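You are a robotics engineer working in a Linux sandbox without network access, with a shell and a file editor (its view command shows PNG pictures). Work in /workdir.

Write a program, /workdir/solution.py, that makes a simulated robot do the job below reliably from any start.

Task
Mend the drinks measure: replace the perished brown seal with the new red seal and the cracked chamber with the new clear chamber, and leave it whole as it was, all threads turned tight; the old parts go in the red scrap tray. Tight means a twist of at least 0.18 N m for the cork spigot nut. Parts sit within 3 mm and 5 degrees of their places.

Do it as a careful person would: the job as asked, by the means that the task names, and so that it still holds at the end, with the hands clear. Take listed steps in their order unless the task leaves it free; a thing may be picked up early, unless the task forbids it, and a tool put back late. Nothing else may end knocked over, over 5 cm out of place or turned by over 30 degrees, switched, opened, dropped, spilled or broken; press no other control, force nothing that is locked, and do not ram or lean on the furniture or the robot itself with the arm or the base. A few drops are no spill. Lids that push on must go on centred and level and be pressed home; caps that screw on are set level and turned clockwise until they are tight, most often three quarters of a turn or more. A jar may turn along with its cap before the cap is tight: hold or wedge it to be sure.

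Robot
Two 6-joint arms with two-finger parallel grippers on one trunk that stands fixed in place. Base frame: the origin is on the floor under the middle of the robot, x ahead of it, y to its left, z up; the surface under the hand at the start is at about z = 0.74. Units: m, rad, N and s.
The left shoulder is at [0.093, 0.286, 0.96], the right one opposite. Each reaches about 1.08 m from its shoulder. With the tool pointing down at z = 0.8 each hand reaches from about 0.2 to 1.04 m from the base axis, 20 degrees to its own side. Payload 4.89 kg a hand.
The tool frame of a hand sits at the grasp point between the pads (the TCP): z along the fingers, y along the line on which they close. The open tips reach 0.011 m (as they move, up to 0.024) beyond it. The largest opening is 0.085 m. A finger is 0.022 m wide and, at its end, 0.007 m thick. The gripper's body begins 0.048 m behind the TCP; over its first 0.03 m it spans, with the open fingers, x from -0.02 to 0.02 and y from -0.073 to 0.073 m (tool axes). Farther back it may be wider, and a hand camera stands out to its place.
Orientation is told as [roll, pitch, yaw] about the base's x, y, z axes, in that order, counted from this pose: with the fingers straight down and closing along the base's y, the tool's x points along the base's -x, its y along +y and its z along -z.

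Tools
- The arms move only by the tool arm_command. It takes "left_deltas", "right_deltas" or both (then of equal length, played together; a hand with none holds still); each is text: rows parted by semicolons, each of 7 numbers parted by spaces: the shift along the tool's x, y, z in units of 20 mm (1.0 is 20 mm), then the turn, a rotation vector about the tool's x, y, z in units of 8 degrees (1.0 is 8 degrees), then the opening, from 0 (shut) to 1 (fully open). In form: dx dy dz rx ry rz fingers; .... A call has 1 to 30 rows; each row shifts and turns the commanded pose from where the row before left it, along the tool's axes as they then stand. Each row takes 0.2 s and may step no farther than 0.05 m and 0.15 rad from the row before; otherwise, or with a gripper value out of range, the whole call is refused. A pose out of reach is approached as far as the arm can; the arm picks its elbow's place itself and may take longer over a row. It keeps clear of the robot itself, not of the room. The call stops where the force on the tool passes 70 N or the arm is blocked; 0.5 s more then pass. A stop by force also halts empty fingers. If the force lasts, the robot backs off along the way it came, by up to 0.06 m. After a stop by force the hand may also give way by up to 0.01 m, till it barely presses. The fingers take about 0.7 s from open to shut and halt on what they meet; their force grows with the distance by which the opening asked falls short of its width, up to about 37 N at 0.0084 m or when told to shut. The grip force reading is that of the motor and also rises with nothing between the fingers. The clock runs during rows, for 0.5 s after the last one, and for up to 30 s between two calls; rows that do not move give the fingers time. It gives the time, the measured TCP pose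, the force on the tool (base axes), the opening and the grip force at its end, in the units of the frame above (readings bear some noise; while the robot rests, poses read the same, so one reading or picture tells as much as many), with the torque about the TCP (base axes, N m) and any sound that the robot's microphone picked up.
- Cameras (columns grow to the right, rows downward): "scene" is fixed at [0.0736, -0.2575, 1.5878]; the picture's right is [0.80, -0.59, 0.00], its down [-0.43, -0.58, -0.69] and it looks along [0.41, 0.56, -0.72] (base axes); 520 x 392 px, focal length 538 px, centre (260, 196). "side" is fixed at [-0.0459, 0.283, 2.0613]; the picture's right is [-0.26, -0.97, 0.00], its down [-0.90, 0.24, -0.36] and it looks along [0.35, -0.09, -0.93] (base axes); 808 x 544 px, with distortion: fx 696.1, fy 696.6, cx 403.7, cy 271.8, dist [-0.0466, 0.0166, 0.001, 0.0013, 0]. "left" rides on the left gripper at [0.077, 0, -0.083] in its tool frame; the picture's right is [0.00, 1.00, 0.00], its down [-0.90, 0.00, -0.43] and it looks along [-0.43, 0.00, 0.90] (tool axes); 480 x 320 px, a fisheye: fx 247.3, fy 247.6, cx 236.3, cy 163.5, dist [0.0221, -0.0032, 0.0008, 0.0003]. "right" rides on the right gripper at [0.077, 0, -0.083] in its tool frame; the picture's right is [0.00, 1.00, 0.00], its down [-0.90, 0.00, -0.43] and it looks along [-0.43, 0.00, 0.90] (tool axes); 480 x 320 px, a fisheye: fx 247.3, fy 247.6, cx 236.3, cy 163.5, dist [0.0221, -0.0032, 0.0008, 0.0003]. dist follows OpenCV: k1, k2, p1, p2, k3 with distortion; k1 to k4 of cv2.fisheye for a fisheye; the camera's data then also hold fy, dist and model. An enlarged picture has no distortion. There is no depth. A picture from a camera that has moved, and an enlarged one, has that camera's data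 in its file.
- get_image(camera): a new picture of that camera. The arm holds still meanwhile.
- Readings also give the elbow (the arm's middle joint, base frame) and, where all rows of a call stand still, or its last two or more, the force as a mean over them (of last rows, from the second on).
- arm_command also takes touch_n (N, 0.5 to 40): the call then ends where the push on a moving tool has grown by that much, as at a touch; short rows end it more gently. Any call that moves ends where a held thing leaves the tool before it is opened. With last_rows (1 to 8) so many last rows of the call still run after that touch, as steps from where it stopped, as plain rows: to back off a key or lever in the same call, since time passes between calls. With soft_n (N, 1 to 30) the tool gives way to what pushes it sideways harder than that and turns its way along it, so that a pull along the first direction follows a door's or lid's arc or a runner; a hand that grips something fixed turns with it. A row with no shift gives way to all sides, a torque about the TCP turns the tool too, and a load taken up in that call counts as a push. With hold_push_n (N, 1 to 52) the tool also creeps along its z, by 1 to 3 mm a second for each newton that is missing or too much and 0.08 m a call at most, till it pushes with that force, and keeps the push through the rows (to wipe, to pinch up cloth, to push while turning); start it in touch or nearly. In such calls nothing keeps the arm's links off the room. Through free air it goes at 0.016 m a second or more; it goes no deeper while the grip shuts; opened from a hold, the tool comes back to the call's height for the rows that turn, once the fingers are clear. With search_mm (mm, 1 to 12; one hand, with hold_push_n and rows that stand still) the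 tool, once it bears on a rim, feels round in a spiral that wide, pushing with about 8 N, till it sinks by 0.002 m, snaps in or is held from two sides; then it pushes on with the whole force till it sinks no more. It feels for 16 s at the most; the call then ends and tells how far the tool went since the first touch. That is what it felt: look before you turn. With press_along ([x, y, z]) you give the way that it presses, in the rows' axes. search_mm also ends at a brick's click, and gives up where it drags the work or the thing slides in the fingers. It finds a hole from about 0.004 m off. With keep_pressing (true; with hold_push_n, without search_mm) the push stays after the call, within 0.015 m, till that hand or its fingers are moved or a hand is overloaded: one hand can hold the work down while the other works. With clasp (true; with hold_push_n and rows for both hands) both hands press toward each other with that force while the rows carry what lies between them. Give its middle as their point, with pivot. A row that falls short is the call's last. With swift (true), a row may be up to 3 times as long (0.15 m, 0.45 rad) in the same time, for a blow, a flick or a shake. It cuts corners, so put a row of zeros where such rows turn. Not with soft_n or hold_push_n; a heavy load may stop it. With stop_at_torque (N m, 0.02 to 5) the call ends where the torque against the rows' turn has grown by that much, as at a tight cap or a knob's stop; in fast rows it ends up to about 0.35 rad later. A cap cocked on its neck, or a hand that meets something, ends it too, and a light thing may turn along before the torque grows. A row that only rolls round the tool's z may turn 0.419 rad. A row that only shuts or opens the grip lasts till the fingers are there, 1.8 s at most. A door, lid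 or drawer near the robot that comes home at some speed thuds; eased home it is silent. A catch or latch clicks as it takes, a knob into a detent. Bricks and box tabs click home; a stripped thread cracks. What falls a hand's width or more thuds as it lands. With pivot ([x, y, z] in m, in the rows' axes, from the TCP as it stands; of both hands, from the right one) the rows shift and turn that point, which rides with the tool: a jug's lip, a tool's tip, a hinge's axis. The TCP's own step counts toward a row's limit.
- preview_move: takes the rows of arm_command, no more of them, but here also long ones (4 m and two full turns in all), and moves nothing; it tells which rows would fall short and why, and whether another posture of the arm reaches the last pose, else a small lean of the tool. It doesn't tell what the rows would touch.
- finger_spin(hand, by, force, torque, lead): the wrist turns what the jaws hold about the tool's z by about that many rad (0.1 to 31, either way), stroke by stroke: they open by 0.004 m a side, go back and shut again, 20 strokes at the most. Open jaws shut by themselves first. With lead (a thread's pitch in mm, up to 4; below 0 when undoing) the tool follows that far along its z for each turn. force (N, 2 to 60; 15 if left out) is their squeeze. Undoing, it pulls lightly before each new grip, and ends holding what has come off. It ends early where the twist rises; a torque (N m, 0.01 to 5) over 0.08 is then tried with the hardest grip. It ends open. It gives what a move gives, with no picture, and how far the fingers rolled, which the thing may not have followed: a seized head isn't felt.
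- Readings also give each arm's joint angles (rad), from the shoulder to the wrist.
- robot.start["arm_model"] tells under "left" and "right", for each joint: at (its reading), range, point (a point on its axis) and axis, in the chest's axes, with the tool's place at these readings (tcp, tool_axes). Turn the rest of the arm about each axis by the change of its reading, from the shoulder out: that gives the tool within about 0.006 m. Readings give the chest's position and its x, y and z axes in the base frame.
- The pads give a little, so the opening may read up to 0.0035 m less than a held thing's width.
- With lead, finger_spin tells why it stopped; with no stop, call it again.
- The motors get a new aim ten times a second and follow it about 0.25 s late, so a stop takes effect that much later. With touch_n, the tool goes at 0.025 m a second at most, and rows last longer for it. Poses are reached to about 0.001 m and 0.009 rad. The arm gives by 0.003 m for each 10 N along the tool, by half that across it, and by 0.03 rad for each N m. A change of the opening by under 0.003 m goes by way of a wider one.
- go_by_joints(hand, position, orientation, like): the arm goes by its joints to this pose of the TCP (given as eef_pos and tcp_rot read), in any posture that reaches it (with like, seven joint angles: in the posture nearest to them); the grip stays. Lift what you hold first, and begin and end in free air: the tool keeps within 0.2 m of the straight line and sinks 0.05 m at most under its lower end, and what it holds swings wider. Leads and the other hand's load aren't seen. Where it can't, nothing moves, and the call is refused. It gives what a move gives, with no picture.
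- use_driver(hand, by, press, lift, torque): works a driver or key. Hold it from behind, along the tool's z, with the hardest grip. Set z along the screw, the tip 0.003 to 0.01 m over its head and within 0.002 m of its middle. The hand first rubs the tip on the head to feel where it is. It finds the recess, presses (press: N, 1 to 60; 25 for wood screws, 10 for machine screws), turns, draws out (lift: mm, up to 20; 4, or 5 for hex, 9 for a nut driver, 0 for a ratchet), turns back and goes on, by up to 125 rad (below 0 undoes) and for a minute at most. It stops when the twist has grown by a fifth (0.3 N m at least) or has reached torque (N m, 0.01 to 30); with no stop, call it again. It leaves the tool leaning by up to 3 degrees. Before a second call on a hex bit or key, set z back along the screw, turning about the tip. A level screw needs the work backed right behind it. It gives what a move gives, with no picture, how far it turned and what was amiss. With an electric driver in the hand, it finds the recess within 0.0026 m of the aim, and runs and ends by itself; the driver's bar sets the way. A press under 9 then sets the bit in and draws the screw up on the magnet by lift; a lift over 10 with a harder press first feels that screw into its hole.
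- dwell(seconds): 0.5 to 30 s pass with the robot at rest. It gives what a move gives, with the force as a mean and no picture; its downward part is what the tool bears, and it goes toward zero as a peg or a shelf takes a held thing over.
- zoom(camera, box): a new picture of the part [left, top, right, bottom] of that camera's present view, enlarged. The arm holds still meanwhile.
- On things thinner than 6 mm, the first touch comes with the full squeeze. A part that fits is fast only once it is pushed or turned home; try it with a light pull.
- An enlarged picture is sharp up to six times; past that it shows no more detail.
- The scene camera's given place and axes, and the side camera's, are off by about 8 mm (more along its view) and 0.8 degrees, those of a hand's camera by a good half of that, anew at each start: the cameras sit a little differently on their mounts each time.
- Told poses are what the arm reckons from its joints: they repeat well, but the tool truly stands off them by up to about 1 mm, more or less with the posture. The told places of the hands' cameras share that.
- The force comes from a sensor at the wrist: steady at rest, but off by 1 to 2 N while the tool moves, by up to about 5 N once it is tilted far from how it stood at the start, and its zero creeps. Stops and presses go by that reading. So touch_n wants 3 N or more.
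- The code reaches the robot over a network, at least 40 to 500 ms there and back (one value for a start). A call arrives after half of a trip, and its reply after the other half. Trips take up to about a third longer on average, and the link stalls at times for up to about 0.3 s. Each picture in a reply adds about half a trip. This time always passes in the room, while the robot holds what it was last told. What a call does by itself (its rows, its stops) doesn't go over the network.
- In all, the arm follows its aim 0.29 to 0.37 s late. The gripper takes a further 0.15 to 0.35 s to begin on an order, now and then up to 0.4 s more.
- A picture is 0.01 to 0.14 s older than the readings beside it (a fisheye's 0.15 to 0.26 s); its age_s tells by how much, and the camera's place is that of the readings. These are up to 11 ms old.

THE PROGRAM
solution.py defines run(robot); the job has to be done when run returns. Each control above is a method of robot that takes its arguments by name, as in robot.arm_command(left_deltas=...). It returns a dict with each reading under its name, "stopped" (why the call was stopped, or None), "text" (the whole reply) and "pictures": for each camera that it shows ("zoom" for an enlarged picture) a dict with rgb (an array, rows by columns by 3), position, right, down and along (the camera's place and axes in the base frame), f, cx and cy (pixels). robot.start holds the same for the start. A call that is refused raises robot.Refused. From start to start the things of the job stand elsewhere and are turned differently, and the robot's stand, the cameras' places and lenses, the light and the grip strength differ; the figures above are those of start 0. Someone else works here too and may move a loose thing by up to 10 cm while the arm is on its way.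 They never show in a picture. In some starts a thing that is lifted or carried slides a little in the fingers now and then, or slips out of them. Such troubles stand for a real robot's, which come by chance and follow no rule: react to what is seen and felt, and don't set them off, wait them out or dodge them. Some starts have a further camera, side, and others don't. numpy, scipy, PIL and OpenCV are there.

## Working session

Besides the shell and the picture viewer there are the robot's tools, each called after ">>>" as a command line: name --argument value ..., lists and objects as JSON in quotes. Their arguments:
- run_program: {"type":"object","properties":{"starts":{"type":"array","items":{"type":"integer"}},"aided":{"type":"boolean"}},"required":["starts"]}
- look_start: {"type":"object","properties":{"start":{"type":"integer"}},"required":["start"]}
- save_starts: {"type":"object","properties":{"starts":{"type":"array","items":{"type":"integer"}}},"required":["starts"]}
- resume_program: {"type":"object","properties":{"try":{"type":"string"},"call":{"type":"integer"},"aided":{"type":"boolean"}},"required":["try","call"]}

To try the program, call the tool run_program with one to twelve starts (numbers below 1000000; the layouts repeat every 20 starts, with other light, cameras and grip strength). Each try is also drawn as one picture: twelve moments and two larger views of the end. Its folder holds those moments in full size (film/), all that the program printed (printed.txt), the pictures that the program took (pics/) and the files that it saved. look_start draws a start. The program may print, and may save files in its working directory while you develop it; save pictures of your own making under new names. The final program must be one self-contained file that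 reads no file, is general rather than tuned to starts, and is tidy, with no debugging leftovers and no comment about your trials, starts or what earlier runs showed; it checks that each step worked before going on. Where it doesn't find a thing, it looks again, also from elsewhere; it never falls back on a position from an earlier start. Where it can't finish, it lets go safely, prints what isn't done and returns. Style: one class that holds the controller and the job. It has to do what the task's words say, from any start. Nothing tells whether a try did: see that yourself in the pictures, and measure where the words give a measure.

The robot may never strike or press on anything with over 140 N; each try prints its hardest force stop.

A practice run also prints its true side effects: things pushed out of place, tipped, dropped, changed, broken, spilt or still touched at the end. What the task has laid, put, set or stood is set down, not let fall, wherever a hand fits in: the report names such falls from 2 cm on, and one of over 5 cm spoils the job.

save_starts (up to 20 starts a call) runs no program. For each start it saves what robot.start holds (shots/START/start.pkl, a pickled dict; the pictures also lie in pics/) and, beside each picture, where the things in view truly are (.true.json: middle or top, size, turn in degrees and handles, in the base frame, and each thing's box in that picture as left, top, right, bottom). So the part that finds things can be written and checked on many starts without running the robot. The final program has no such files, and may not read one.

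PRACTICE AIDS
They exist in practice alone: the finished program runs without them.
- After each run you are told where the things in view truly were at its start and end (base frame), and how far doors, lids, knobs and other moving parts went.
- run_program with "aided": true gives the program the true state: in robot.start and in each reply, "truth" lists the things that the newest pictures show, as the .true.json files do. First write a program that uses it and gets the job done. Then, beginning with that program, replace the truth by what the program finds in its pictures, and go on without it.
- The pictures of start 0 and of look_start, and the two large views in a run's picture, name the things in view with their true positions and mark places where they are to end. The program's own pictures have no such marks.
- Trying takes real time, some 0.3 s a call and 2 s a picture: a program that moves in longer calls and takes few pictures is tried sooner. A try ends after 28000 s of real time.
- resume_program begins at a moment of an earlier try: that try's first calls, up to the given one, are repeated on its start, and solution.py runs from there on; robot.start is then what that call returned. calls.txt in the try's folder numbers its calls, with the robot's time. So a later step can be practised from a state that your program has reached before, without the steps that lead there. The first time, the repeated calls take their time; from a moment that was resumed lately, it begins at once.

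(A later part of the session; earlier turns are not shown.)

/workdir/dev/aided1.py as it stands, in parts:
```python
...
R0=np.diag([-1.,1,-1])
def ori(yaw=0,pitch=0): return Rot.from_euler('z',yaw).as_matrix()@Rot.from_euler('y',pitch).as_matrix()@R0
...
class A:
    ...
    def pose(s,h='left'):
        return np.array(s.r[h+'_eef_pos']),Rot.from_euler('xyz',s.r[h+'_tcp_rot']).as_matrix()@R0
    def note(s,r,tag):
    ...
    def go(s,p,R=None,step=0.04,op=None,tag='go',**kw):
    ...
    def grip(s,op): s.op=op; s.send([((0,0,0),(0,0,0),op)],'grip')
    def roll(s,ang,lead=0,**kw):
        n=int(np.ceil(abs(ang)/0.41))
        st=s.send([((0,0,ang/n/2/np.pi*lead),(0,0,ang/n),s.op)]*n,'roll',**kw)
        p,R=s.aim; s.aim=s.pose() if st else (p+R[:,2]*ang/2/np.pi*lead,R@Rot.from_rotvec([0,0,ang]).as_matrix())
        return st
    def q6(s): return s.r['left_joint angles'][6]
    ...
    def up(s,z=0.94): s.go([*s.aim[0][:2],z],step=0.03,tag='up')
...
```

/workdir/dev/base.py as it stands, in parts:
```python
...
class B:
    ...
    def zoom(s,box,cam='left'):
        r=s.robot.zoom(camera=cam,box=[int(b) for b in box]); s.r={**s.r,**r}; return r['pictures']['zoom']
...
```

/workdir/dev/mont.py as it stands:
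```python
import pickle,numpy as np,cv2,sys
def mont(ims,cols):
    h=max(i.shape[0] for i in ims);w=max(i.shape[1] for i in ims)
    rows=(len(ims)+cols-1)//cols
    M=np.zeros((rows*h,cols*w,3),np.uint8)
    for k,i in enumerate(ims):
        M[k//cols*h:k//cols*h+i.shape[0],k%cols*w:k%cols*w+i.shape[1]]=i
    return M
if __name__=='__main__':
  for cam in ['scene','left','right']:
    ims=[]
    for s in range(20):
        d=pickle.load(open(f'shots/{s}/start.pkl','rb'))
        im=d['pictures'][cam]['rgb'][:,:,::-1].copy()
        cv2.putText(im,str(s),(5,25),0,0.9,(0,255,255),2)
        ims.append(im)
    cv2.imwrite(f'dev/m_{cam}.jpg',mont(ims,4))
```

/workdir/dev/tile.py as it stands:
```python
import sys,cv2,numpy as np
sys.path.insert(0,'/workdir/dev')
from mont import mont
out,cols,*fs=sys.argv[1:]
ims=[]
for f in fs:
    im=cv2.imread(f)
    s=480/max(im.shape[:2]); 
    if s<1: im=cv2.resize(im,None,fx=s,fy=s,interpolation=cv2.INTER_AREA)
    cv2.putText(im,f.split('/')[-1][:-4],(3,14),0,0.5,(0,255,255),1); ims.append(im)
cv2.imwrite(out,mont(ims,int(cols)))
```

>>> run_program --starts '[1,2,3,4,5,6]' --aided true

```text
start 1: the program ran to its end; ended at 327 s after 167 calls; force stops 0; side effects: none; picture: runs/008_start1/film.png
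truly, at the start (base frame, m): new red seal middle [0.351, 0.174, 0.747], turned 116.0 degrees; new clear chamber middle [0.506, 0.022, 0.764], turned -51.0 degrees; chrome chamber top middle [0.452, 0.21, 0.863], turned -90.0 degrees; cork spigot nut middle [0.452, 0.21, 0.891], turned -90.0 degrees; perished brown seal middle [0.452, 0.21, 0.813], turned -90.0 degrees; cracked chamber middle [0.452, 0.21, 0.838], turned -90.0 degrees; red scrap tray top [0.464, 0.418, 0.744], turned -77.0 degrees; red scrap tray middle [0.464, 0.418, 0.752], turned -77.0 degrees; black thumb nut middle [0.402, -0.05, 0.747], turned -90.0 degrees; yellow cup peg middle [0.302, -0.063, 0.774], turned -90.0 degrees; black thumb nut middle [0.402, -0.102, 0.747], turned -90.0 degrees; yellow cup peg middle [0.302, -0.095, 0.774], turned -90.0 degrees; blue trolley deck middle [0.507, -0.13, 0.752], turned -93.0 degrees; yellow cup peg middle [0.302, -0.127, 0.774], turned -90.0 degrees; black thumb nut middle [0.402, -0.154, 0.747], turned -90.0 degrees; measure leaflet middle [0.737, 0.184, 0.873], turned -84.0 degrees
truly, at the end (base frame, m): new red seal middle [0.452, 0.21, 0.813], turned 124.0 degrees; new clear chamber middle [0.452, 0.21, 0.838], turned -53.0 degrees; chrome chamber top middle [0.452, 0.21, 0.863], turned -151.0 degrees; cork spigot nut middle [0.452, 0.21, 0.892], turned 105.0 degrees; perished brown seal middle [0.435, 0.411, 0.751], turned -77.0 degrees; cracked chamber middle [0.494, 0.424, 0.768], turned -77.0 degrees; red scrap tray top [0.464, 0.418, 0.744], turned -77.0 degrees; red scrap tray middle [0.464, 0.418, 0.752], turned -77.0 degrees; measure leaflet middle [0.737, 0.184, 0.873], turned -84.0 degrees; black thumb nut middle [0.402,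 -0.05, 0.747], turned -90.0 degrees; yellow cup peg middle [0.302, -0.063, 0.774], turned -90.0 degrees; black thumb nut middle [0.402, -0.102, 0.747], turned -90.0 degrees; yellow cup peg middle [0.302, -0.095, 0.774], turned -90.0 degrees; trolley leaflet middle [0.716, -0.345, 0.873], turned -90.0 degrees; black axle plate middle [0.422, -0.345, 0.768], turned -90.0 degrees; black thumb nut middle [0.402, -0.206, 0.747], turned -90.0 degrees
 [0.0005 0.0001 0.0176]->[ 0.0019 -0.0005  0.0821] tilt 0->0 gap=0.0547 c=[0.452 0.21  0.813]
pick nc 199.0 0.0436 32.7 0
put nc 206.7 [0.001 0.    0.004] 0 [-0.2, 0.3, 0.0]
  SLIDE nc t=208.3 grip hand=[0.4531 0.2105 0.8594] off [0.0002 0.0002 0.0171]->[ 0.0012 -0.0004  0.0214] tilt 0->0 gap=0.0544 c=[0.452 0.21  0.838]
pick top 220.5 0.0461 32.4 0
put top 228.7 [0.     0.     0.0005] 0 [-0.1, 0.8, 0.8]
pick nut 241.7 0.0281 32.7 0
nut on {'name': 'cork spigot nut', 'centre': [0.452, 0.21, 0.898], 'size': [0.028, 0.028, 0.041], 'yaw': 28.0, 'tilt': 0, 'foot_top_z': [0.877, 0.918]} [0.0, -0.1, 0.2]
do [-0.3, -0.7, -0.1] [-0.08, -0.02, 0.03] [0.876, 0.917] 67.0 None
do [-1.6, -0.5, 2.9] [-0.08, 0.0, 0.01] [0.875, 0.916] 107.0 None
  SLIDE nut t=272.2 roll hand=[0.4533 0.21   0.8991] off [-0.0001 -0.0002  0.0043]->[-0.0011  0.0006  0.0031] tilt 0->0 gap=0.0389 c=[0.452 0.21  0.896]
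do [-1.0, -0.5, 0.1] [-0.06, -0.04, 0.04] [0.874, 0.915] 146.0 None
do [-1.2, -0.7, 2.2] [-0.06, -0.06, 0.0] [0.873, 0.914] -175.0 None
do [-0.9, -0.1, 0.3] [-0.1, -0.02, 0.03] [0.872, 0.913] -136.0 None
do [-0.4, -0.1, 0.4] [-0.04, 0.11, 0.01] [0.871, 0.912] 137.0 stopped in row 6 (left hand): the torque grew by the amount asked; the commanded pose is now the measured one
tight [-0.13, 0.04, 0.02] 137.0 1.082 chest axes: [[1.0, 0.0, 0.0], [0.0, 1.0, 0.0], [0.0, 0.0, 1.0]]
tight [-0.09, -0.03, 0.02] 134.0 1.028 chest axes: [[1.0, 0.0, 0.0], [0.0, 1.0, 0.0], [0.0, 0.0, 1.0]]
tight [-0.13, -0.03, 0.03] 131.0 0.981 chest axes: [[1.0, 0.0, 0.0], [0.0, 1.0, 0.0], [0.0, 0.0, 1.0]]
tight [-0.06, -0.04, 0.02] 128.0 0.93 chest axes: [[1.0, 0.0, 0.0], [0.0, 1.0, 0.0], [0.0, 0.0, 1.0]]
tight [-0.02, 0.0, 0.02] 125.0 0.881 chest axes: [[1.0, 0.0, 0.0], [0.0, 1.0, 0.0], [0.0, 0.0, 1.0]]
tight [-0.06, 0.05, 0.02] 122.0 0.833 chest axes: [[1.0, 0.0, 0.0], [0.0, 1.0, 0.0], [0.0, 0.0, 1.0]]
tight [-0.06, -0.01, 0.03] 119.0 0.782 chest axes: [[1.0, 0.0, 0.0], [0.0, 1.0, 0.0], [0.0, 0.0, 1.0]]
tight [-0.03, -0.05, 0.02] 117.0 0.735 chest axes: [[1.0, 0.0, 0.0], [0.0, 1.0, 0.0], [0.0, 0.0, 1.0]]
tight [-0.02, -0.03, 0.01] 114.0 0.679 chest axes: [[1.0, 0.0, 0.0], [0.0, 1.0, 0.0], [0.0, 0.0, 1.0]]
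tight [-0.04, -0.03, 0.03] 111.0 0.635 chest axes: [[1.0, 0.0, 0.0], [0.0, 1.0, 0.0], [0.0, 0.0, 1.0]]
tight [-0.01, -0.03, 0.03] 108.0 0.581 chest axes: [[1.0, 0.0, 0.0], [0.0, 1.0, 0.0], [0.0, 0.0, 1.0]]
tight [-0.07, -0.07, 0.02] 105.0 0.534 chest axes: [[1.0, 0.0, 0.0], [0.0, 1.0, 0.0], [0.0, 0.0, 1.0]]

start 2: the program ran to its end; ended at 322 s after 174 calls; force stops 0; side effects: none; picture: runs/008_start2/film.png
truly, at the start (base frame, m): new red seal middle [0.44, 0.203, 0.747], turned -16.0 degrees; new clear chamber middle [0.527, 0.131, 0.764], turned 61.0 degrees; chrome chamber top middle [0.552, 0.26, 0.863], turned -90.0 degrees; cork spigot nut middle [0.552, 0.26, 0.891], turned -90.0 degrees; perished brown seal middle [0.552, 0.26, 0.813], turned -90.0 degrees; cracked chamber middle [0.552, 0.26, 0.838], turned -90.0 degrees; red scrap tray top [0.516, 0.471, 0.744], turned -66.0 degrees; yellow cup peg middle [0.402, -0.013, 0.774], turned -90.0 degrees; yellow cup peg middle [0.402, -0.045, 0.774], turned -90.0 degrees; yellow cup peg middle [0.402, -0.077, 0.774], turned -90.0 degrees; black thumb nut middle [0.502, 0.0, 0.747], turned -90.0 degrees; black thumb nut middle [0.502, -0.052, 0.747], turned -90.0 degrees; small wooden peg block middle [0.402, -0.045, 0.747], turned -90.0 degrees; black thumb nut middle [0.502, -0.104, 0.747], turned -90.0 degrees; red scrap tray middle [0.516, 0.471, 0.752], turned -66.0 degrees; blue trolley deck middle [0.607, -0.08, 0.752], turned -93.0 degrees
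truly, at the end (base frame, m): new red seal middle [0.552, 0.26, 0.813], turned -18.0 degrees; new clear chamber middle [0.552, 0.26, 0.838], turned 57.0 degrees; chrome chamber top middle [0.552, 0.26, 0.864], turned -126.0 degrees; cork spigot nut middle [0.552, 0.26, 0.892], turned 37.0 degrees; perished brown seal middle [0.488, 0.459, 0.751], turned -66.0 degrees; cracked chamber middle [0.544, 0.483, 0.768], turned -66.0 degrees; red scrap tray top [0.516, 0.471, 0.744], turned -66.0 degrees; measure leaflet middle [0.814, 0.349, 0.873], turned -74.0 degrees; red scrap tray middle [0.516, 0.471, 0.752], turned -66.0 degrees; black thumb nut middle [0.502, 0.0, 0.747], turned -90.0 degrees; yellow cup peg middle [0.402, -0.013, 0.774], turned -90.0 degrees; black thumb nut middle [0.502, -0.052, 0.747], turned -90.0 degrees; yellow cup peg middle [0.402, -0.045, 0.774], turned -90.0 degrees; black axle plate middle [0.522, -0.295, 0.768], turned -90.0 degrees; small wooden peg block middle [0.402, -0.045, 0.747], turned -90.0 degrees; blue trolley deck middle [0.607, -0.08, 0.752], turned -93.0 degrees
[0.4105 0.3591 0.768 ]
pick top 215.5 0.0455 34.8 0
put top 223.9 [ 0.     -0.001   0.0205] 0 [0.3, 0.2, -0.5]
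  SLIDE top t=225.3 grip hand=[0.5528 0.259  0.905 ] off [0.0004 0.0003 0.0206]->[0.0009 0.0009 0.041 ] tilt 0->0 gap=0.0547 c=[0.552 0.26  0.864]
pick nut 235.3 0.0281 34.9 0
nut on {'name': 'cork spigot nut', 'centre': [0.552, 0.26, 0.898], 'size': [0.028, 0.028, 0.041], 'yaw': 36.0, 'tilt': 0, 'foot_top_z': [0.877, 0.918]} [0.2, 0.4, 1.1]
do [-4.0, 0.4, 1.3] [-0.03, -0.11, 0.05] [0.876, 0.917] 75.0 None
  SLIDE nut t=255.6 roll hand=[0.552  0.2588 0.9009] off [0.0004 0.0003 0.0037]->[-0.0005 -0.0011  0.0039] tilt 0->0 gap=0.0389 c=[0.552 0.26  0.897]
do [0.2, 4.2, 0.1] [-0.17, -0.05, 0.06] [0.875, 0.916] 115.0 None
do [-1.3, 4.8, 3.2] [-0.22, -0.06, 0.05] [0.874, 0.915] 153.0 None
do [2.7, 4.4, 0.0] [-0.06, -0.04, 0.06] [0.873, 0.914] -169.0 None
do [-1.5, 2.9, 0.3] [-0.04, -0.09, 0.05] [0.872, 0.913] -130.0 None
  SLIDE nut t=305.7 roll hand=[0.551  0.2597 0.8946] off [-0.0005 -0.0011  0.0039]->[-0.001   0.0003  0.0026] tilt 0->0 gap=0.0271 c=[0.552 0.26  0.892]
do [-0.7, 1.3, 0.7] [-0.13, 0.0, -0.04] [0.871, 0.912] 71.0 stopped in row 8 (left hand): the torque grew by the amount asked; the commanded pose is now the measured one
tight [-0.14, -0.01, 0.06] 69.0 -0.075 chest axes: [[1.0, 0.0, 0.0], [0.0, 1.0, 0.0], [0.0, 0.0, 1.0]]
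tight [-0.09, -0.14, 0.07] 66.0 -0.127 chest axes: [[1.0, 0.0, 0.0], [0.0, 1.0, 0.0], [0.0, 0.0, 1.0]]
tight [-0.14, -0.1, 0.08] 63.0 -0.172 chest axes: [[1.0, 0.0, 0.0], [0.0, 1.0, 0.0], [0.0, 0.0, 1.0]]
tight [0.05, -0.05, 0.09] 60.0 -0.225 chest axes: [[1.0, 0.0, 0.0], [0.0, 1.0, 0.0], [0.0, 0.0, 1.0]]
tight [-0.06, -0.06, 0.08] 57.0 -0.279 chest axes: [[1.0, 0.0, 0.0], [0.0, 1.0, 0.0], [0.0, 0.0, 1.0]]
tight [-0.1, -0.16, 0.1] 55.0 -0.321 chest axes: [[1.0, 0.0, 0.0], [0.0, 1.0, 0.0], [0.0, 0.0, 1.0]]
tight [-0.03, -0.05, 0.14] 52.0 -0.376 chest axes: [[1.0, 0.0, 0.0], [0.0, 1.0, 0.0], [0.0, 0.0, 1.0]]
tight [-0.06, -0.08, 0.13] 49.0 -0.421 chest axes: [[1.0, 0.0, 0.0], [0.0, 1.0, 0.0], [0.0, 0.0, 1.0]]
tight [-0.01, -0.06, 0.02] 46.0 -0.478 chest axes: [[1.0, 0.0, 0.0], [0.0, 1.0, 0.0], [0.0, 0.0, 1.0]]
tight [-0.02, -0.02, 0.11] 43.0 -0.52 chest axes: [[1.0, 0.0, 0.0], [0.0, 1.0, 0.0], [0.0, 0.0, 1.0]]
tight [-0.12, -0.09, 0.11] 40.0 -0.572 chest axes: [[1.0, 0.0, 0.0], [0.0, 1.0, 0.0], [0.0, 0.0, 1.0]]
tight [-0.12, -0.14, 0.11] 37.0 -0.623 chest axes: [[1.0, 0.0, 0.0], [0.0, 1.0, -0.0001], [0.0, 0.0001, 1.0]]

start 3: the program ran to its end; ended at 297 s after 167 calls; force stops 0; side effects: none; picture: runs/008_start3/film.png
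truly, at the start (base frame, m): new red seal middle [0.391, 0.157, 0.747], turned 158.0 degrees; new clear chamber middle [0.585, 0.063, 0.764], turned -41.0 degrees; chrome chamber top middle [0.502, 0.21, 0.863], turned -90.0 degrees; cork spigot nut middle [0.502, 0.21, 0.891], turned -90.0 degrees; perished brown seal middle [0.502, 0.21, 0.813], turned -90.0 degrees; cracked chamber middle [0.502, 0.21, 0.838], turned -90.0 degrees; red scrap tray top [0.491, 0.367, 0.744], turned -62.0 degrees; yellow cup peg middle [0.352, -0.063, 0.774], turned -90.0 degrees; yellow cup peg middle [0.352, -0.095, 0.774], turned -90.0 degrees; black thumb nut middle [0.452, -0.05, 0.747], turned -90.0 degrees; yellow cup peg middle [0.352, -0.127, 0.774], turned -90.0 degrees; black thumb nut middle [0.452, -0.102, 0.747], turned -90.0 degrees; red scrap tray middle [0.491, 0.367, 0.752], turned -62.0 degrees; black thumb nut middle [0.452, -0.154, 0.747], turned -90.0 degrees; blue trolley deck middle [0.557, -0.13, 0.752], turned -93.0 degrees; small wooden peg block middle [0.352, -0.095, 0.747], turned -90.0 degrees
truly, at the end (base frame, m): new red seal middle [0.502, 0.21, 0.813], turned 158.0 degrees; new clear chamber middle [0.503, 0.21, 0.838], turned -41.0 degrees; chrome chamber top middle [0.502, 0.21, 0.863], turned -159.0 degrees; cork spigot nut middle [0.502, 0.21, 0.891], turned -58.0 degrees; perished brown seal middle [0.464, 0.353, 0.751], turned -62.0 degrees; cracked chamber middle [0.517, 0.382, 0.768], turned -62.0 degrees; red scrap tray top [0.491, 0.367, 0.744], turned -62.0 degrees; red scrap tray middle [0.491, 0.367, 0.752], turned -62.0 degrees; measure leaflet middle [0.755, 0.233, 0.873], turned -86.0 degrees; black thumb nut middle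 [0.452, -0.05, 0.747], turned -90.0 degrees; black axle plate middle [0.472, -0.345, 0.768], turned -90.0 degrees; yellow cup peg middle [0.352, -0.063, 0.774], turned -90.0 degrees; black thumb nut middle [0.452, -0.102, 0.747], turned -90.0 degrees; black thumb nut middle [0.452, -0.206, 0.747], turned -90.0 degrees; yellow cup peg middle [0.352, -0.095, 0.774], turned -90.0 degrees; cork cup pad middle [0.352, -0.22, 0.748], turned -90.0 degrees
, 0.921] [0.5018, 0.2097, 0.9053]
put nut 89.4 [0.001  0.     0.0005] 0 [0.0, -0.2, 0.2]
pick top 98.3 0.0459 34.1 0
put top 104.8 [-0.      0.001   0.0005] 0 [0.7, 0.0, 0.8]
pick oc 114.2 0.044 33.6 0
put oc 123.0 [-0.0005  0.0009  0.    ] 0 [0.3, 0.0, 0.7]
pick os 133.2 0.044 33.3 0
put os 142.1 [-0.0005  0.0001  0.    ] 0 [0.7, -0.5, 1.0]
pick ns 155.1 0.044 34.1 0
put ns 166.4 [0. 0. 0.] 0 [0.2, 0.1, 1.0]
pick nc 178.6 0.044 34.1 0
put nc 185.9 [0. 0. 0.] 0 [0.1, -0.7, 0.0]
pick top 197.5 0.0459 33.8 0
put top 204.9 [0.     0.     0.0005] 0 [-0.1, -0.5, 1.3]
pick nut 216.1 0.0281 33.9 0
nut on {'name': 'cork spigot nut', 'centre': [0.502, 0.21, 0.898], 'size': [0.028, 0.028, 0.041], 'yaw': 27.0, 'tilt': 0, 'foot_top_z': [0.877, 0.918]} [-0.2, 0.1, 1.0]
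do [1.2, -4.1, 0.8] [0.0, 0.14, 0.03] [0.876, 0.917] 66.0 None
do [0.4, -4.4, 0.9] [0.09, 0.02, 0.02] [0.875, 0.916] 105.0 None
do [-0.4, -3.9, 0.6] [0.06, 0.02, 0.01] [0.874, 0.915] 145.0 None
do [-0.7, -3.9, 2.9] [0.09, 0.03, 0.01] [0.873, 0.914] -177.0 None
do [0.1, -3.5, 0.1] [-0.04, 0.16, 0.01] [0.872, 0.913] -138.0 None
do [-0.1, -0.9, 1.2] [0.18, 0.02, -0.12] [0.871, 0.912] -27.0 stopped in row 13 (left hand): the torque grew by the amount asked; the commanded pose is now the measured one
tight [0.07, 0.13, 0.12] -28.0 -1.78 chest axes: [[1.0, 0.0, 0.0], [0.0, 1.0, 0.0], [0.0, 0.0, 1.0]]
tight [0.01, -0.04, 0.13] -31.0 -1.833 chest axes: [[1.0, 0.0, 0.0], [0.0, 1.0, 0.0], [0.0, 0.0, 1.0]]
tight [0.09, 0.06, 0.15] -34.0 -1.878 chest axes: [[1.0, 0.0, 0.0], [0.0, 1.0, 0.0], [0.0, 0.0, 1.0]]
tight [0.02, 0.03, 0.18] -36.0 -1.929 chest axes: [[1.0, 0.0, 0.0], [0.0, 1.0, 0.0], [0.0, 0.0, 1.0]]
tight [-0.07, 0.19, 0.12] -39.0 -1.978 chest axes: [[1.0, 0.0, 0.0], [0.0, 1.0, 0.0], [0.0, 0.0, 1.0]]
tight [0.1, 0.07, 0.14] -42.0 -2.028 chest axes: [[1.0, 0.0, -0.0001], [0.0, 1.0, 0.0], [0.0001, 0.0, 1.0]]
tight [-0.08, -0.22, 0.14] -45.0 -2.077 chest axes: [[1.0, 0.0, 0.0], [0.0, 1.0, 0.0], [0.0, 0.0, 1.0]]
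tight [0.04, 0.11, 0.18] -48.0 -2.129 chest axes: [[1.0, 0.0, 0.0], [0.0, 1.0, 0.0], [0.0, 0.0, 1.0]]
tight [0.09, 0.07, 0.21] -50.0 -2.18 chest axes: [[1.0, 0.0, 0.0], [0.0, 1.0, 0.0], [0.0, 0.0, 1.0]]
tight [0.02, -0.21, 0.19] -53.0 -2.227 chest axes: [[1.0, 0.0, 0.0], [0.0, 1.0, 0.0], [0.0, 0.0, 1.0]]
tight [-0.07, -0.11, 0.2] -56.0 -2.276 chest axes: [[1.0, 0.0, 0.0], [0.0, 1.0, 0.0], [0.0, 0.0, 1.0]]
tight [0.2, 0.24, 0.2] -58.0 -2.323 chest axes: [[1.0, 0.0, 0.0], [0.0, 1.0, 0.0], [0.0, 0.0, 1.0]]

start 4: the program ran to its end; ended at 315 s after 167 calls; force stops 0; side effects: none; picture: runs/008_start4/film.png
truly, at the start (base frame, m): new red seal middle [0.326, 0.158, 0.747], turned -62.0 degrees; new clear chamber middle [0.445, 0.027, 0.764], turned -134.0 degrees; chrome chamber top middle [0.452, 0.16, 0.863], turned -90.0 degrees; cork spigot nut middle [0.452, 0.16, 0.891], turned -90.0 degrees; perished brown seal middle [0.452, 0.16, 0.813], turned -90.0 degrees; cracked chamber middle [0.452, 0.16, 0.838], turned -90.0 degrees; red scrap tray top [0.419, 0.351, 0.744], turned -70.0 degrees; red scrap tray middle [0.419, 0.351, 0.752], turned -70.0 degrees; measure leaflet middle [0.711, 0.138, 0.873], turned -88.0 degrees; black thumb nut middle [0.402, -0.1, 0.747], turned -90.0 degrees; yellow cup peg middle [0.302, -0.113, 0.774], turned -90.0 degrees; black thumb nut middle [0.402, -0.152, 0.747], turned -90.0 degrees; yellow cup peg middle [0.302, -0.145, 0.774], turned -90.0 degrees; blue trolley deck middle [0.507, -0.18, 0.752], turned -93.0 degrees; yellow cup peg middle [0.302, -0.177, 0.774], turned -90.0 degrees; black thumb nut middle [0.402, -0.204, 0.747], turned -90.0 degrees
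truly, at the end (base frame, m): new red seal middle [0.453, 0.16, 0.813], turned -56.0 degrees; new clear chamber middle [0.452, 0.16, 0.838], turned -135.0 degrees; chrome chamber top middle [0.452, 0.16, 0.863], turned -114.0 degrees; cork spigot nut middle [0.452, 0.16, 0.891], turned -12.0 degrees; perished brown seal middle [0.391, 0.341, 0.751], turned -70.0 degrees; cracked chamber middle [0.447, 0.361, 0.768], turned -70.0 degrees; red scrap tray top [0.419, 0.351, 0.744], turned -70.0 degrees; measure leaflet middle [0.711, 0.138, 0.873], turned -88.0 degrees; red scrap tray middle [0.419, 0.351, 0.752], turned -70.0 degrees; black thumb nut middle [0.402, -0.1, 0.747], turned -90.0 degrees; black thumb nut middle [0.402, -0.256, 0.747], turned -90.0 degrees; yellow cup peg middle [0.302, -0.113, 0.774], turned -90.0 degrees; blue trolley deck middle [0.507, -0.18, 0.752], turned -93.0 degrees; black thumb nut middle [0.402, -0.204, 0.747], turned -90.0 degrees; black axle plate middle [0.422, -0.395, 0.768], turned -90.0 degrees; trolley leaflet middle [0.716, -0.395, 0.873], turned -90.0 degrees
ick oc 124.5 0.0439 36.6 0
put oc 133.9 [0.0008 0.0007 0.    ] 0 [-0.4, 0.6, -0.3]
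pick os 144.7 0.0439 37.0 0
put os 154.3 [0.0002 0.0003 0.    ] 0 [0.2, 0.0, 0.0]
pick ns 168.1 0.0437 36.4 0
put ns 179.6 [0.001 0.    0.   ] 0 [-0.3, 0.3, -0.8]
pick nc 192.2 0.0439 36.9 0
put nc 199.1 [0.001 0.    0.004] 0 [0.1, 0.6, -0.9]
  SLIDE nc t=200.6 grip hand=[0.453  0.1593 0.8587] off [ 0.0001 -0.0001  0.017 ]->[-0.      0.0007  0.0207] tilt 0->0 gap=0.0548 c=[0.453 0.16  0.838]
pick top 211.7 0.046 36.6 0
put top 219.7 [0.     0.     0.0005] 0 [-0.2, 0.4, 0.9]
pick nut 231.3 0.0281 36.1 0
nut on {'name': 'cork spigot nut', 'centre': [0.452, 0.16, 0.898], 'size': [0.028, 0.028, 0.041], 'yaw': 21.0, 'tilt': 0, 'foot_top_z': [0.877, 0.918]} [-0.1, 0.6, -0.5]
do [-0.7, 0.6, -0.4] [-0.04, -0.09, 0.02] [0.876, 0.917] 61.0 None
do [-0.7, -0.2, -0.3] [-0.02, -0.09, 0.02] [0.875, 0.916] 100.0 None
do [-0.8, 0.1, 1.9] [-0.06, -0.07, 0.05] [0.874, 0.915] 139.0 None
do [-2.0, 0.0, -0.1] [-0.04, -0.12, 0.03] [0.873, 0.914] 177.0 None
do [-0.6, -0.1, -0.1] [-0.03, -0.01, -0.02] [0.872, 0.913] -143.0 None
do [-1.8, -0.3, 0.3] [0.02, -0.11, -0.04] [0.871, 0.912] 23.0 stopped in row 10 (left hand): the torque grew by the amount asked; the commanded pose is now the measured one
tight [0.08, -0.14, 0.04] 20.0 -0.946 chest axes: [[1.0, 0.0, 0.0], [0.0, 1.0, 0.0], [0.0, 0.0, 1.0]]
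tight [0.06, -0.06, 0.04] 17.0 -0.993 chest axes: [[1.0, 0.0, 0.0], [0.0, 1.0, 0.0], [0.0, 0.0, 1.0]]
tight [0.0, -0.02, 0.04] 14.0 -1.044 chest axes: [[1.0, 0.0, 0.0], [0.0, 1.0, 0.0], [0.0, 0.0, 1.0]]
tight [-0.02, -0.13, 0.03] 11.0 -1.094 chest axes: [[1.0, 0.0, 0.0], [0.0, 1.0, 0.0], [0.0, 0.0, 1.0]]
tight [0.04, -0.03, 0.04] 8.0 -1.145 chest axes: [[1.0, 0.0, 0.0], [0.0, 1.0, 0.0], [0.0, 0.0, 1.0]]
tight [0.02, -0.12, 0.04] 5.0 -1.196 chest axes: [[1.0, 0.0, 0.0], [0.0, 1.0, 0.0], [0.0, 0.0, 1.0]]
tight [-0.01, -0.08, 0.03] 3.0 -1.248 chest axes: [[1.0, 0.0, 0.0], [0.0, 1.0, 0.0], [0.0, 0.0, 1.0]]
tight [0.04, -0.07, 0.03] 0.0 -1.292 chest axes: [[1.0, 0.0, 0.0], [0.0, 1.0, 0.0], [0.0, 0.0, 1.0]]
tight [0.06, 0.05, 0.03] -3.0 -1.342 chest axes: [[1.0, 0.0, 0.0], [0.0, 1.0, 0.0], [0.0, 0.0, 1.0]]
tight [-0.01, -0.08, 0.05] -6.0 -1.394 chest axes: [[1.0, 0.0, 0.0], [0.0, 1.0, 0.0], [0.0, 0.0, 1.0]]
tight [-0.03, -0.11, 0.11] -9.0 -1.441 chest axes: [[1.0, 0.0, 0.0], [0.0, 1.0, 0.0], [0.0, 0.0, 1.0]]
tight [-0.04, -0.01, 0.09] -12.0 -1.494 chest axes: [[1.0, 0.0, 0.0], [0.0, 1.0, 0.0], [0.0, 0.0, 1.0]]

start 5: the program ran to its end; ended at 282 s after 167 calls; force stops 0; side effects: none; picture: runs/008_start5/film.png
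truly, at the start (base frame, m): new red seal middle [0.486, 0.057, 0.747], turned 144.0 degrees; new clear chamber middle [0.624, 0.132, 0.764], turned -144.0 degrees; chrome chamber top middle [0.552, 0.21, 0.863], turned -90.0 degrees; cork spigot nut middle [0.552, 0.21, 0.891], turned -90.0 degrees; perished brown seal middle [0.552, 0.21, 0.813], turned -90.0 degrees; cracked chamber middle [0.552, 0.21, 0.838], turned -90.0 degrees; red scrap tray top [0.522, 0.381, 0.744], turned -101.0 degrees; yellow cup peg middle [0.402, -0.063, 0.774], turned -90.0 degrees; yellow cup peg middle [0.402, -0.095, 0.774], turned -90.0 degrees; yellow cup peg middle [0.402, -0.127, 0.774], turned -90.0 degrees; red scrap tray middle [0.522, 0.381, 0.752], turned -101.0 degrees; black thumb nut middle [0.502, -0.05, 0.747], turned -90.0 degrees; black thumb nut middle [0.502, -0.102, 0.747], turned -90.0 degrees; small wooden peg block middle [0.402, -0.095, 0.747], turned -90.0 degrees; black thumb nut middle [0.502, -0.154, 0.747], turned -90.0 degrees; blue trolley deck middle [0.607, -0.13, 0.752], turned -93.0 degrees
truly, at the end (base frame, m): new red seal middle [0.552, 0.21, 0.813], turned 141.0 degrees; new clear chamber middle [0.552, 0.21, 0.838], turned -155.0 degrees; chrome chamber top middle [0.552, 0.21, 0.864], turned -116.0 degrees; cork spigot nut middle [0.552, 0.21, 0.892], turned 147.0 degrees; perished brown seal middle [0.493, 0.386, 0.751], turned -101.0 degrees; cracked chamber middle [0.552, 0.376, 0.768], turned -101.0 degrees; red scrap tray top [0.522, 0.381, 0.744], turned -101.0 degrees; measure leaflet middle [0.77, 0.21, 0.873], turned -90.0 degrees; red scrap tray middle [0.522, 0.381, 0.752], turned -101.0 degrees; black thumb nut middle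 [0.502, -0.05, 0.747], turned -90.0 degrees; yellow cup peg middle [0.402, -0.063, 0.774], turned -90.0 degrees; black axle plate middle [0.522, -0.345, 0.768], turned -90.0 degrees; black thumb nut middle [0.502, -0.102, 0.747], turned -90.0 degrees; yellow cup peg middle [0.402, -0.095, 0.774], turned -90.0 degrees; black thumb nut middle [0.502, -0.206, 0.747], turned -90.0 degrees; cork cup pad middle [0.402, -0.22, 0.748], turned -90.0 degrees
0004 0.0183]->[0.0013 0.0003 0.0822] tilt 0->0 gap=0.0543 c=[0.552 0.21  0.813]
pick nc 170.2 0.0431 40.7 0
put nc 176.8 [ 0.    -0.001  0.   ] 0 [-1.1, -0.7, 1.0]
pick top 188.0 0.046 41.0 0
put top 195.5 [0.     0.     0.0005] 0 [-0.3, 0.1, 0.9]
pick nut 206.5 0.0279 40.6 0
nut on {'name': 'cork spigot nut', 'centre': [0.552, 0.21, 0.898], 'size': [0.028, 0.028, 0.041], 'yaw': 34.0, 'tilt': 0, 'foot_top_z': [0.877, 0.918]} [0.5, 0.1, 0.8]
do [0.3, -4.3, 0.9] [0.17, 0.06, 0.01] [0.876, 0.917] 73.0 None
  SLIDE nut t=220.2 grip hand=[0.5506 0.2112 0.9004] off [ 0.0005 -0.0001  0.0042]->[0.0011 0.0015 0.0034] tilt 0->0 gap=0.0388 c=[0.552 0.21  0.897]
  SLIDE nut t=225.1 grip hand=[0.5505 0.2108 0.9001] off [0.0011 0.0015 0.0034]->[ 0.0017 -0.      0.0031] tilt 0->0 gap=0.0272 c=[0.552 0.21  0.897]
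do [-0.7, -3.9, 0.3] [0.08, -0.01, 0.01] [0.875, 0.916] 113.0 None
do [-0.6, -2.9, 2.8] [0.04, -0.04, 0.01] [0.874, 0.915] 151.0 None
do [-0.4, -2.9, 0.0] [-0.11, 0.08, 0.01] [0.873, 0.914] -170.0 None
do [2.7, -3.8, 0.8] [0.19, 0.02, 0.01] [0.872, 0.913] -131.0 None
do [0.4, 0.3, 0.1] [-0.05, 0.08, -0.01] [0.872, 0.913] 180.0 stopped in row 4 (left hand): the torque grew by the amount asked; the commanded pose is now the measured one
tight [-0.02, -0.09, 0.02] 178.0 1.78 chest axes: [[1.0, 0.0, 0.0], [0.0, 1.0, 0.0], [0.0, 0.0, 1.0]]
tight [0.13, -0.03, 0.03] 175.0 1.726 chest axes: [[1.0, 0.0, 0.0], [0.0, 1.0, 0.0], [0.0, 0.0, 1.0]]
tight [0.03, 0.07, 0.03] 172.0 1.677 chest axes: [[1.0, 0.0, 0.0], [0.0, 1.0, 0.0], [0.0, 0.0, 1.0]]
tight [0.04, 0.01, 0.03] 170.0 1.63 chest axes: [[1.0, 0.0, 0.0], [0.0, 1.0, 0.0], [0.0, 0.0, 1.0]]
tight [0.1, -0.08, 0.05] 167.0 1.58 chest axes: [[1.0, 0.0, 0.0], [0.0, 1.0, 0.0], [0.0, 0.0, 1.0]]
tight [0.07, -0.08, 0.05] 164.0 1.529 chest axes: [[1.0, 0.0, 0.0], [0.0, 1.0, 0.0], [0.0, 0.0, 1.0]]
tight [0.15, -0.01, 0.03] 161.0 1.482 chest axes: [[1.0, 0.0, 0.0], [0.0, 1.0, 0.0], [0.0, 0.0, 1.0]]
tight [0.08, -0.07, 0.09] 158.0 1.431 chest axes: [[1.0, 0.0, 0.0], [0.0, 1.0, 0.0], [0.0, 0.0, 1.0]]
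tight [-0.03, -0.06, 0.09] 155.0 1.383 chest axes: [[1.0, 0.0, 0.0], [0.0, 1.0, 0.0], [0.0, 0.0, 1.0]]
tight [0.04, -0.02, 0.08] 153.0 1.335 chest axes: [[1.0, 0.0, -0.0001], [0.0, 1.0, -0.0001], [0.0001, 0.0001, 1.0]]
tight [0.08, 0.02, 0.1] 150.0 1.283 chest axes: [[1.0, 0.0, -0.0001], [0.0, 1.0, -0.0001], [0.0001, 0.0001, 1.0]]
tight [0.09, 0.04, 0.14] 147.0 1.231 chest axes: [[1.0, 0.0, -0.0001], [0.0, 1.0, 0.0], [0.0001, 0.0, 1.0]]

start 6: the program ran to its end; ended at 180 s after 93 calls; force stops 0; side effects: none; picture: runs/008_start6/film.png
truly, at the start (base frame, m): new red seal middle [0.356, 0.2, 0.747], turned -159.0 degrees; new clear chamber middle [0.331, 0.301, 0.764], turned 23.0 degrees; chrome chamber top middle [0.452, 0.26, 0.863], turned -90.0 degrees; cork spigot nut middle [0.452, 0.26, 0.891], turned -90.0 degrees; perished brown seal middle [0.452, 0.26, 0.813], turned -90.0 degrees; cracked chamber middle [0.452, 0.26, 0.838], turned -90.0 degrees; red scrap tray top [0.387, 0.432, 0.744], turned -71.0 degrees; yellow cup peg middle [0.302, -0.013, 0.774], turned -90.0 degrees; yellow cup peg middle [0.302, -0.045, 0.774], turned -90.0 degrees; yellow cup peg middle [0.302, -0.077, 0.774], turned -90.0 degrees; black thumb nut middle [0.402, 0.0, 0.747], turned -90.0 degrees; red scrap tray middle [0.387, 0.432, 0.752], turned -71.0 degrees; black thumb nut middle [0.402, -0.052, 0.747], turned -90.0 degrees; small wooden peg block middle [0.302, -0.045, 0.747], turned -90.0 degrees; black thumb nut middle [0.402, -0.104, 0.747], turned -90.0 degrees; blue trolley deck middle [0.507, -0.08, 0.752], turned -93.0 degrees
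truly, at the end (base frame, m): new red seal middle [0.391, 0.221, 0.747], turned 170.0 degrees; new clear chamber middle [0.331, 0.301, 0.764], turned 23.0 degrees; chrome chamber top middle [0.411, 0.141, 0.747], turned -90.0 degrees; cork spigot nut middle [0.491, 0.16, 0.76], turned -123.0 degrees; perished brown seal middle [0.359, 0.423, 0.751], turned -71.0 degrees; cracked chamber middle [0.415, 0.441, 0.768], turned -71.0 degrees; red scrap tray top [0.387, 0.432, 0.744], turned -71.0 degrees; red scrap tray middle [0.387, 0.432, 0.752], turned -71.0 degrees; measure leaflet middle [0.749, 0.284, 0.873], turned -81.0 degrees; black thumb nut middle [0.402, 0.0, 0.747], turned -90.0 degrees; yellow cup peg middle [0.302, -0.013, 0.774], turned -90.0 degrees; black thumb nut middle [0.402, -0.052, 0.747], turned -90.0 degrees; yellow cup peg middle [0.302, -0.045, 0.774], turned -90.0 degrees; small wooden peg block middle [0.302, -0.045, 0.747], turned -90.0 degrees; blue trolley deck middle [0.507, -0.08, 0.752], turned -93.0 degrees; yellow cup peg middle [0.302, -0.077, 0.774], turned -90.0 degrees
touch [0.4526, 0.2605, 0.8923] 0.0429
undo [0.5, 0.4, 0.0] [0.9, -0.1, -6.1] [0.872, 0.913] [0.4528, 0.2601, 0.896]
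undo [0.1, 0.4, -1.5] [0.6, -0.5, -7.5] [0.873, 0.914] [0.4527, 0.2601, 0.8971]
  SLIDE nut t=37.9 grip hand=[0.4525 0.2601 0.8962] off [-0.0009  0.0003  0.0039]->[-0.0004  0.0003  0.0022] tilt 0->0 gap=0.0389 c=[0.452 0.26  0.894]
  SLIDE nut t=48.1 go hand=[0.452  0.2601 0.8988] off [-0.0004  0.0003  0.0022]->[0.     0.0001 0.0038] tilt 0->0 gap=0.0281 c=[0.452 0.26  0.895]
undo [0.0, 0.2, -0.1] [0.6, -0.2, -6.2] [0.874, 0.915] [0.452, 0.2601, 0.8988]
undo [-0.6, 0.1, -0.9] [0.8, -0.5, -6.1] [0.875, 0.916] [0.4527, 0.2602, 0.9002]
undo [0.4, 0.2, -1.4] [0.7, -0.2, -7.2] [0.876, 0.917] [0.4525, 0.26, 0.9012]
undo [-0.1, -0.4, -0.1] [0.0, -0.4, -0.6] [0.879, 0.92] [0.4523, 0.2601, 0.905]
  SLIDE nut t=89.7 up hand=[0.4524 0.26   0.9414] off [0.     0.0001 0.0038]->[-0.0004  0.0002  0.0054] tilt 0->0 gap=0.0281 c=[0.452 0.26  0.936]
put nut 97.7 [0.001  0.     0.0005] 0 [0.1, -0.5, 0.4]
pick top 107.2 0.0459 34.2 0
put top 114.1 [0.001  0.001  0.0005] 0 [-0.1, -0.3, 0.2]
pick oc 124.0 0.044 34.8 0
put oc 133.5 [-0.0004 -0.0008  0.    ] 0 [-0.1, -0.2, 0.5]
pick os 144.2 0.044 34.7 0
put os 153.8 [0.0004 0.0008 0.    ] 0 [-0.2, -0.5, 0.9]
pick ns 167.4 0.044 34.6 0
  SLIDE ns t=171.6 carry hand=[0.4526 0.2598 0.9401] off [ 0.0011 -0.0002  0.0176]->[ 0.062  -0.0388  0.193 ] tilt 0->0 gap=0.0 c=[0.391 0.221 0.747]
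  STOP carry 171.6 stopped in row 3 (left hand): the held thing left the tool; the commanded pose is now the measured one [0.4526, 0.2598, 0.9401]
after slip ns {'name': 'new red seal', 'centre': [0.391, 0.221, 0.747], 'size': [0.044, 0.044, 0.014], 'yaw': 170.0, 'tilt': 0, 'foot_top_z': [0.74, 0.754]}
after slip ns {'name': 'new red seal', 'centre': [0.391, 0.221, 0.747], 'size': [0.044, 0.044, 0.014], 'yaw': 170.0, 'tilt': 0, 'foot_top_z': [0.74, 0.754]}
after slip ns {'name': 'new red seal', 'centre': [0.391, 0.221, 0.747], 'size': [0.044, 0.044, 0.014], 'yaw': 170.0, 'tilt': 0, 'foot_top_z': [0.74, 0.754]}
```

```bash
cd /workdir; for s in 1 2 3 4 5 6; do echo == $s; grep -a "SLIDE\|MOVED\|STOP\|^put\|^touch" runs/008_start$s/printed.txt | grep -v "SLIDE nut.*\(roll\|grip\)" | grep -av "^put.* 0\.0*5\?\ *\] 0" | cut -c1-190; done
```

```text
== 1
touch [0.4521, 0.21, 0.8922] 0.0432
put ns 185.2 [0.001 0.    0.064] 0 [-0.8, 0.0, 0.5]
  SLIDE ns t=186.8 grip hand=[0.4539 0.2105 0.8951] off [0.0005 0.0001 0.0176]->[ 0.0019 -0.0005  0.0821] tilt 0->0 gap=0.0547 c=[0.452 0.21  0.813]
put nc 206.7 [0.001 0.    0.004] 0 [-0.2, 0.3, 0.0]
  SLIDE nc t=208.3 grip hand=[0.4531 0.2105 0.8594] off [0.0002 0.0002 0.0171]->[ 0.0012 -0.0004  0.0214] tilt 0->0 gap=0.0544 c=[0.452 0.21  0.838]
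== 2
touch [0.5519, 0.26, 0.8924] 0.0423
  MOVED top t=204.8 down [0.41, 0.359, 0.747]->[0.346, 0.318, 0.747] yaw -89.0->-95.0 tilt 0 hand [0.4102 0.359  0.8081]->[0.4105 0.3591 0.768 ]
put top 223.9 [ 0.     -0.001   0.0205] 0 [0.3, 0.2, -0.5]
  SLIDE top t=225.3 grip hand=[0.5528 0.259  0.905 ] off [0.0004 0.0003 0.0206]->[0.0009 0.0009 0.041 ] tilt 0->0 gap=0.0547 c=[0.552 0.26  0.864]
== 3
touch [0.502, 0.2094, 0.8923] 0.0429
== 4
touch [0.4523, 0.1595, 0.8924] 0.0424
put nc 199.1 [0.001 0.    0.004] 0 [0.1, 0.6, -0.9]
  SLIDE nc t=200.6 grip hand=[0.453  0.1593 0.8587] off [ 0.0001 -0.0001  0.017 ]->[-0.      0.0007  0.0207] tilt 0->0 gap=0.0548 c=[0.453 0.16  0.838]
== 5
touch [0.5524, 0.21, 0.8916] 0.0428
put ns 159.4 [0.001 0.    0.064] 0 [-0.2, -0.4, -0.4]
  SLIDE ns t=160.7 grip hand=[0.5536 0.21   0.8952] off [0.0006 0.0004 0.0183]->[0.0013 0.0003 0.0822] tilt 0->0 gap=0.0543 c=[0.552 0.21  0.813]
== 6
touch [0.4526, 0.2605, 0.8923] 0.0429
  SLIDE nut t=48.1 go hand=[0.452  0.2601 0.8988] off [-0.0004  0.0003  0.0022]->[0.     0.0001 0.0038] tilt 0->0 gap=0.0281 c=[0.452 0.26  0.895]
  SLIDE nut t=89.7 up hand=[0.4524 0.26   0.9414] off [0.     0.0001 0.0038]->[-0.0004  0.0002  0.0054] tilt 0->0 gap=0.0281 c=[0.452 0.26  0.936]
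  SLIDE ns t=171.6 carry hand=[0.4526 0.2598 0.9401] off [ 0.0011 -0.0002  0.0176]->[ 0.062  -0.0388  0.193 ] tilt 0->0 gap=0.0 c=[0.391 0.221 0.747]
  STOP carry 171.6 stopped in row 3 (left hand): the held thing left the tool; the commanded pose is now the measured one [0.4526, 0.2598, 0.9401]grep: warning: stray \ before white space
grep: warning: stray \ before white space
grep: warning: stray \ before white space
grep: warning: stray \ before white space
grep: warning: stray \ before white space
grep: warning: stray \ before white space
```

```bash
cd /workdir; tail -4 runs/008_start3/calls.txt; cat > dev/e5.py <<'E'
def run(robot):
    import sys
    sys.stdout=open('log.txt','w')
    s=A.__new__(A); s.robot=robot; s.r=dict(robot.start); s.op=0; s.T={}; s.held=None; s.off=None; s.aim=s.pose(); s.note(s.r,'start')
    s.grip(0.45); s.roll(s.q6()-2.8); s.grip(0)
    for i in range(26):
        s.roll(0.15); r=robot.dwell(seconds=0.5); print(s.r['left_torque'][2],r['left_torque'][2],s.T['nut']['yaw'],s.T['nut']['foot_top_z'],s.r['left_tcp_rot'][2],[l for l in s.r['text'].split('\n') if not l.startswith(('left','right','chest','time'))])
    s.grip(0.6); s.up(0.95); s.roll(s.q6()); s.go([0.42,0.1,0.95],ori())
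    for op in (1,0.8,0.64,0.52,0.45,0.33,0.0):
        s.go([0.36,0.25,0.90],ori(),op=op); s.go([0.36,0.25,0.775]); s.go([0.36,0.25,0.745],step=0.002,touch_n=3); print(op,s.r['left_finger_gap'],s.r['left_eef_pos'],s.r['left_wrist_force'])
    s.go([0.36,0.2,0.95],ori(np.pi/2),op=0.64)
    from scipy.spatial.transform import Rotation as Rot
    r=robot.go_by_joints(hand='right',position=[0.36,-0.1,0.98],orientation=list(Rot.from_matrix(ori(np.pi/2,-np.radians(64.5))@R0).as_euler('xyz'))); print(r['text'])
    for yaw,op in ((np.pi/2,0.64),(np.pi/2,1),(0,0.64)):
        s.go([0.36,0.2,0.95],ori(yaw),op=op); s.grip(op); robot.get_image(camera='right'); robot.zoom(camera='right',box=[150,100,330,280]); print(s.r['left_eef_pos'])
    sys.stdout.flush()
E
cat dev/aided1.py dev/e5.py > solution.py
```

```text
164 293.0 s arm_command
165 294.0 s arm_command
166 295.4 s arm_command
167 297.1 s arm_command
```

>>> resume_program --try "008_start3" --call 165 --aided true

```text
start 3: the program ran to its end; ended at 420 s after 94 calls; force stops 0; side effects: none; picture: runs/009_start3/film.png
truly, at the start (base frame, m): new red seal middle [0.391, 0.157, 0.747], turned 158.0 degrees; new clear chamber middle [0.585, 0.063, 0.764], turned -41.0 degrees; chrome chamber top middle [0.502, 0.21, 0.863], turned -90.0 degrees; cork spigot nut middle [0.502, 0.21, 0.891], turned -90.0 degrees; perished brown seal middle [0.502, 0.21, 0.813], turned -90.0 degrees; cracked chamber middle [0.502, 0.21, 0.838], turned -90.0 degrees; red scrap tray top [0.491, 0.367, 0.744], turned -62.0 degrees; yellow cup peg middle [0.352, -0.063, 0.774], turned -90.0 degrees; yellow cup peg middle [0.352, -0.095, 0.774], turned -90.0 degrees; black thumb nut middle [0.452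, -0.05, 0.747], turned -90.0 degrees; yellow cup peg middle [0.352, -0.127, 0.774], turned -90.0 degrees; black thumb nut middle [0.452, -0.102, 0.747], turned -90.0 degrees; red scrap tray middle [0.491, 0.367, 0.752], turned -62.0 degrees; black thumb nut middle [0.452, -0.154, 0.747], turned -90.0 degrees; blue trolley deck middle [0.557, -0.13, 0.752], turned -93.0 degrees; small wooden peg block middle [0.352, -0.095, 0.747], turned -90.0 degrees
truly, at the end (base frame, m): new red seal middle [0.502, 0.21, 0.813], turned 158.0 degrees; new clear chamber middle [0.503, 0.21, 0.838], turned -42.0 degrees; chrome chamber top middle [0.502, 0.21, 0.863], turned -160.0 degrees; cork spigot nut middle [0.502, 0.21, 0.891], turned -110.0 degrees; perished brown seal middle [0.464, 0.353, 0.751], turned -62.0 degrees; cracked chamber middle [0.517, 0.382, 0.768], turned -62.0 degrees; red scrap tray top [0.491, 0.367, 0.744], turned -62.0 degrees; yellow cup peg middle [0.352, -0.095, 0.774], turned -90.0 degrees; yellow cup peg middle [0.352, -0.127, 0.774], turned -90.0 degrees; yellow cup peg middle [0.352, -0.063, 0.774], turned -90.0 degrees; small wooden peg block middle [0.352, -0.095, 0.747], turned -90.0 degrees; black thumb nut middle [0.452, -0.102, 0.747], turned -90.0 degrees; black thumb nut middle [0.452, -0.05, 0.747], turned -90.0 degrees; black thumb nut middle [0.452, -0.154, 0.747], turned -90.0 degrees; cork cup pad middle [0.352, -0.22, 0.748], turned -90.0 degrees; black thumb nut middle [0.452, -0.206, 0.747], turned -90.0 degrees
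```

```bash
cd /workdir; d=$(ls -d runs/* | tail -1); cat $d/log.txt | cut -c1-200 | grep -v "^left_\|^chest";  python3 dev/tile.py dev/t.jpg 3 $(ls $d/pics/*zoom.png | tail -3)
```

```text
0.14 0.04 -58.0 [0.871, 0.912] 2.492 []
0.46 0.27 -58.0 [0.871, 0.912] 2.354 []
0.27 0.16 -63.0 [0.871, 0.912] 2.192 []
0.29 0.24 -70.0 [0.871, 0.912] 2.049 []
0.35 0.18 -76.0 [0.871, 0.912] 1.896 []
0.32 0.19 -79.0 [0.871, 0.912] 1.747 []
0.16 -0.05 -79.0 [0.871, 0.912] 1.59 []
0.51 0.3 -79.0 [0.871, 0.912] 1.454 []
0.38 0.24 -86.0 [0.871, 0.912] 1.299 []
0.41 0.24 -93.0 [0.871, 0.912] 1.15 []
0.34 0.18 -94.0 [0.871, 0.912] 0.996 []
0.2 0.14 -94.0 [0.871, 0.912] 0.847 []
0.43 0.12 -94.0 [0.871, 0.912] 0.702 []
0.42 0.23 -99.0 [0.871, 0.912] 0.55 []
0.42 0.14 -103.0 [0.871, 0.912] 0.403 []
0.28 0.14 -103.0 [0.871, 0.912] 0.246 []
0.17 0.11 -103.0 [0.871, 0.912] 0.091 []
0.52 0.51 -104.0 [0.871, 0.912] -0.046 []
0.34 0.07 -104.0 [0.871, 0.912] -0.203 []
0.06 -0.03 -104.0 [0.871, 0.912] -0.359 []
0.35 0.17 -104.0 [0.871, 0.912] -0.503 []
0.5 0.24 -107.0 [0.871, 0.912] -0.647 []
0.36 0.11 -107.0 [0.871, 0.912] -0.8 []
0.2 0.13 -107.0 [0.871, 0.912] -0.956 []
0.39 0.25 -107.0 [0.871, 0.912] -1.098 []
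0.37 0.28 -110.0 [0.871, 0.912] -1.248 []
1 0.0853 [0.3604, 0.2503, 0.7513] [0.6, -0.7, 1.2]
0.8 0.0683 [0.36, 0.2503, 0.757] [0.5, -0.7, 0.8]
0.64 0.0543 [0.3606, 0.2503, 0.7604] [0.4, -0.2, 0.7]
0.52 0.0443 [0.3604, 0.2495, 0.7622] [0.4, -0.2, 0.7]
0.45 0.0383 [0.3603, 0.25, 0.763] [0.3, 0.2, 0.5]
0.33 0.0284 [0.3601, 0.2499, 0.764] [0.4, -0.3, 0.5]
0.0 0.0 [0.3599, 0.2498, 0.7641] [0.4, -1.0, 0.4]
time: 410.1
right_eef_pos: [0.3598, -0.1, 0.9805]
right_tcp_rot: [-0.009, -1.122, 1.581]
right_wrist_force: [0.2, 0.1, -1.1]
right_torque: [0.13, -0.04, -0.02]
right_finger_gap: 0.0853
right_grasp_force: 0.1
right_joint angles: [-0.11, -0.234, 0.0, 2.55, 2.089, 0.461, -1.826]
right_elbow: [-0.0371, -0.4019, 1.3731]
[0.3601, 0.2004, 0.9498]
[0.3601, 0.2004, 0.9498]
[0.3599, 0.2003, 0.9498]
```

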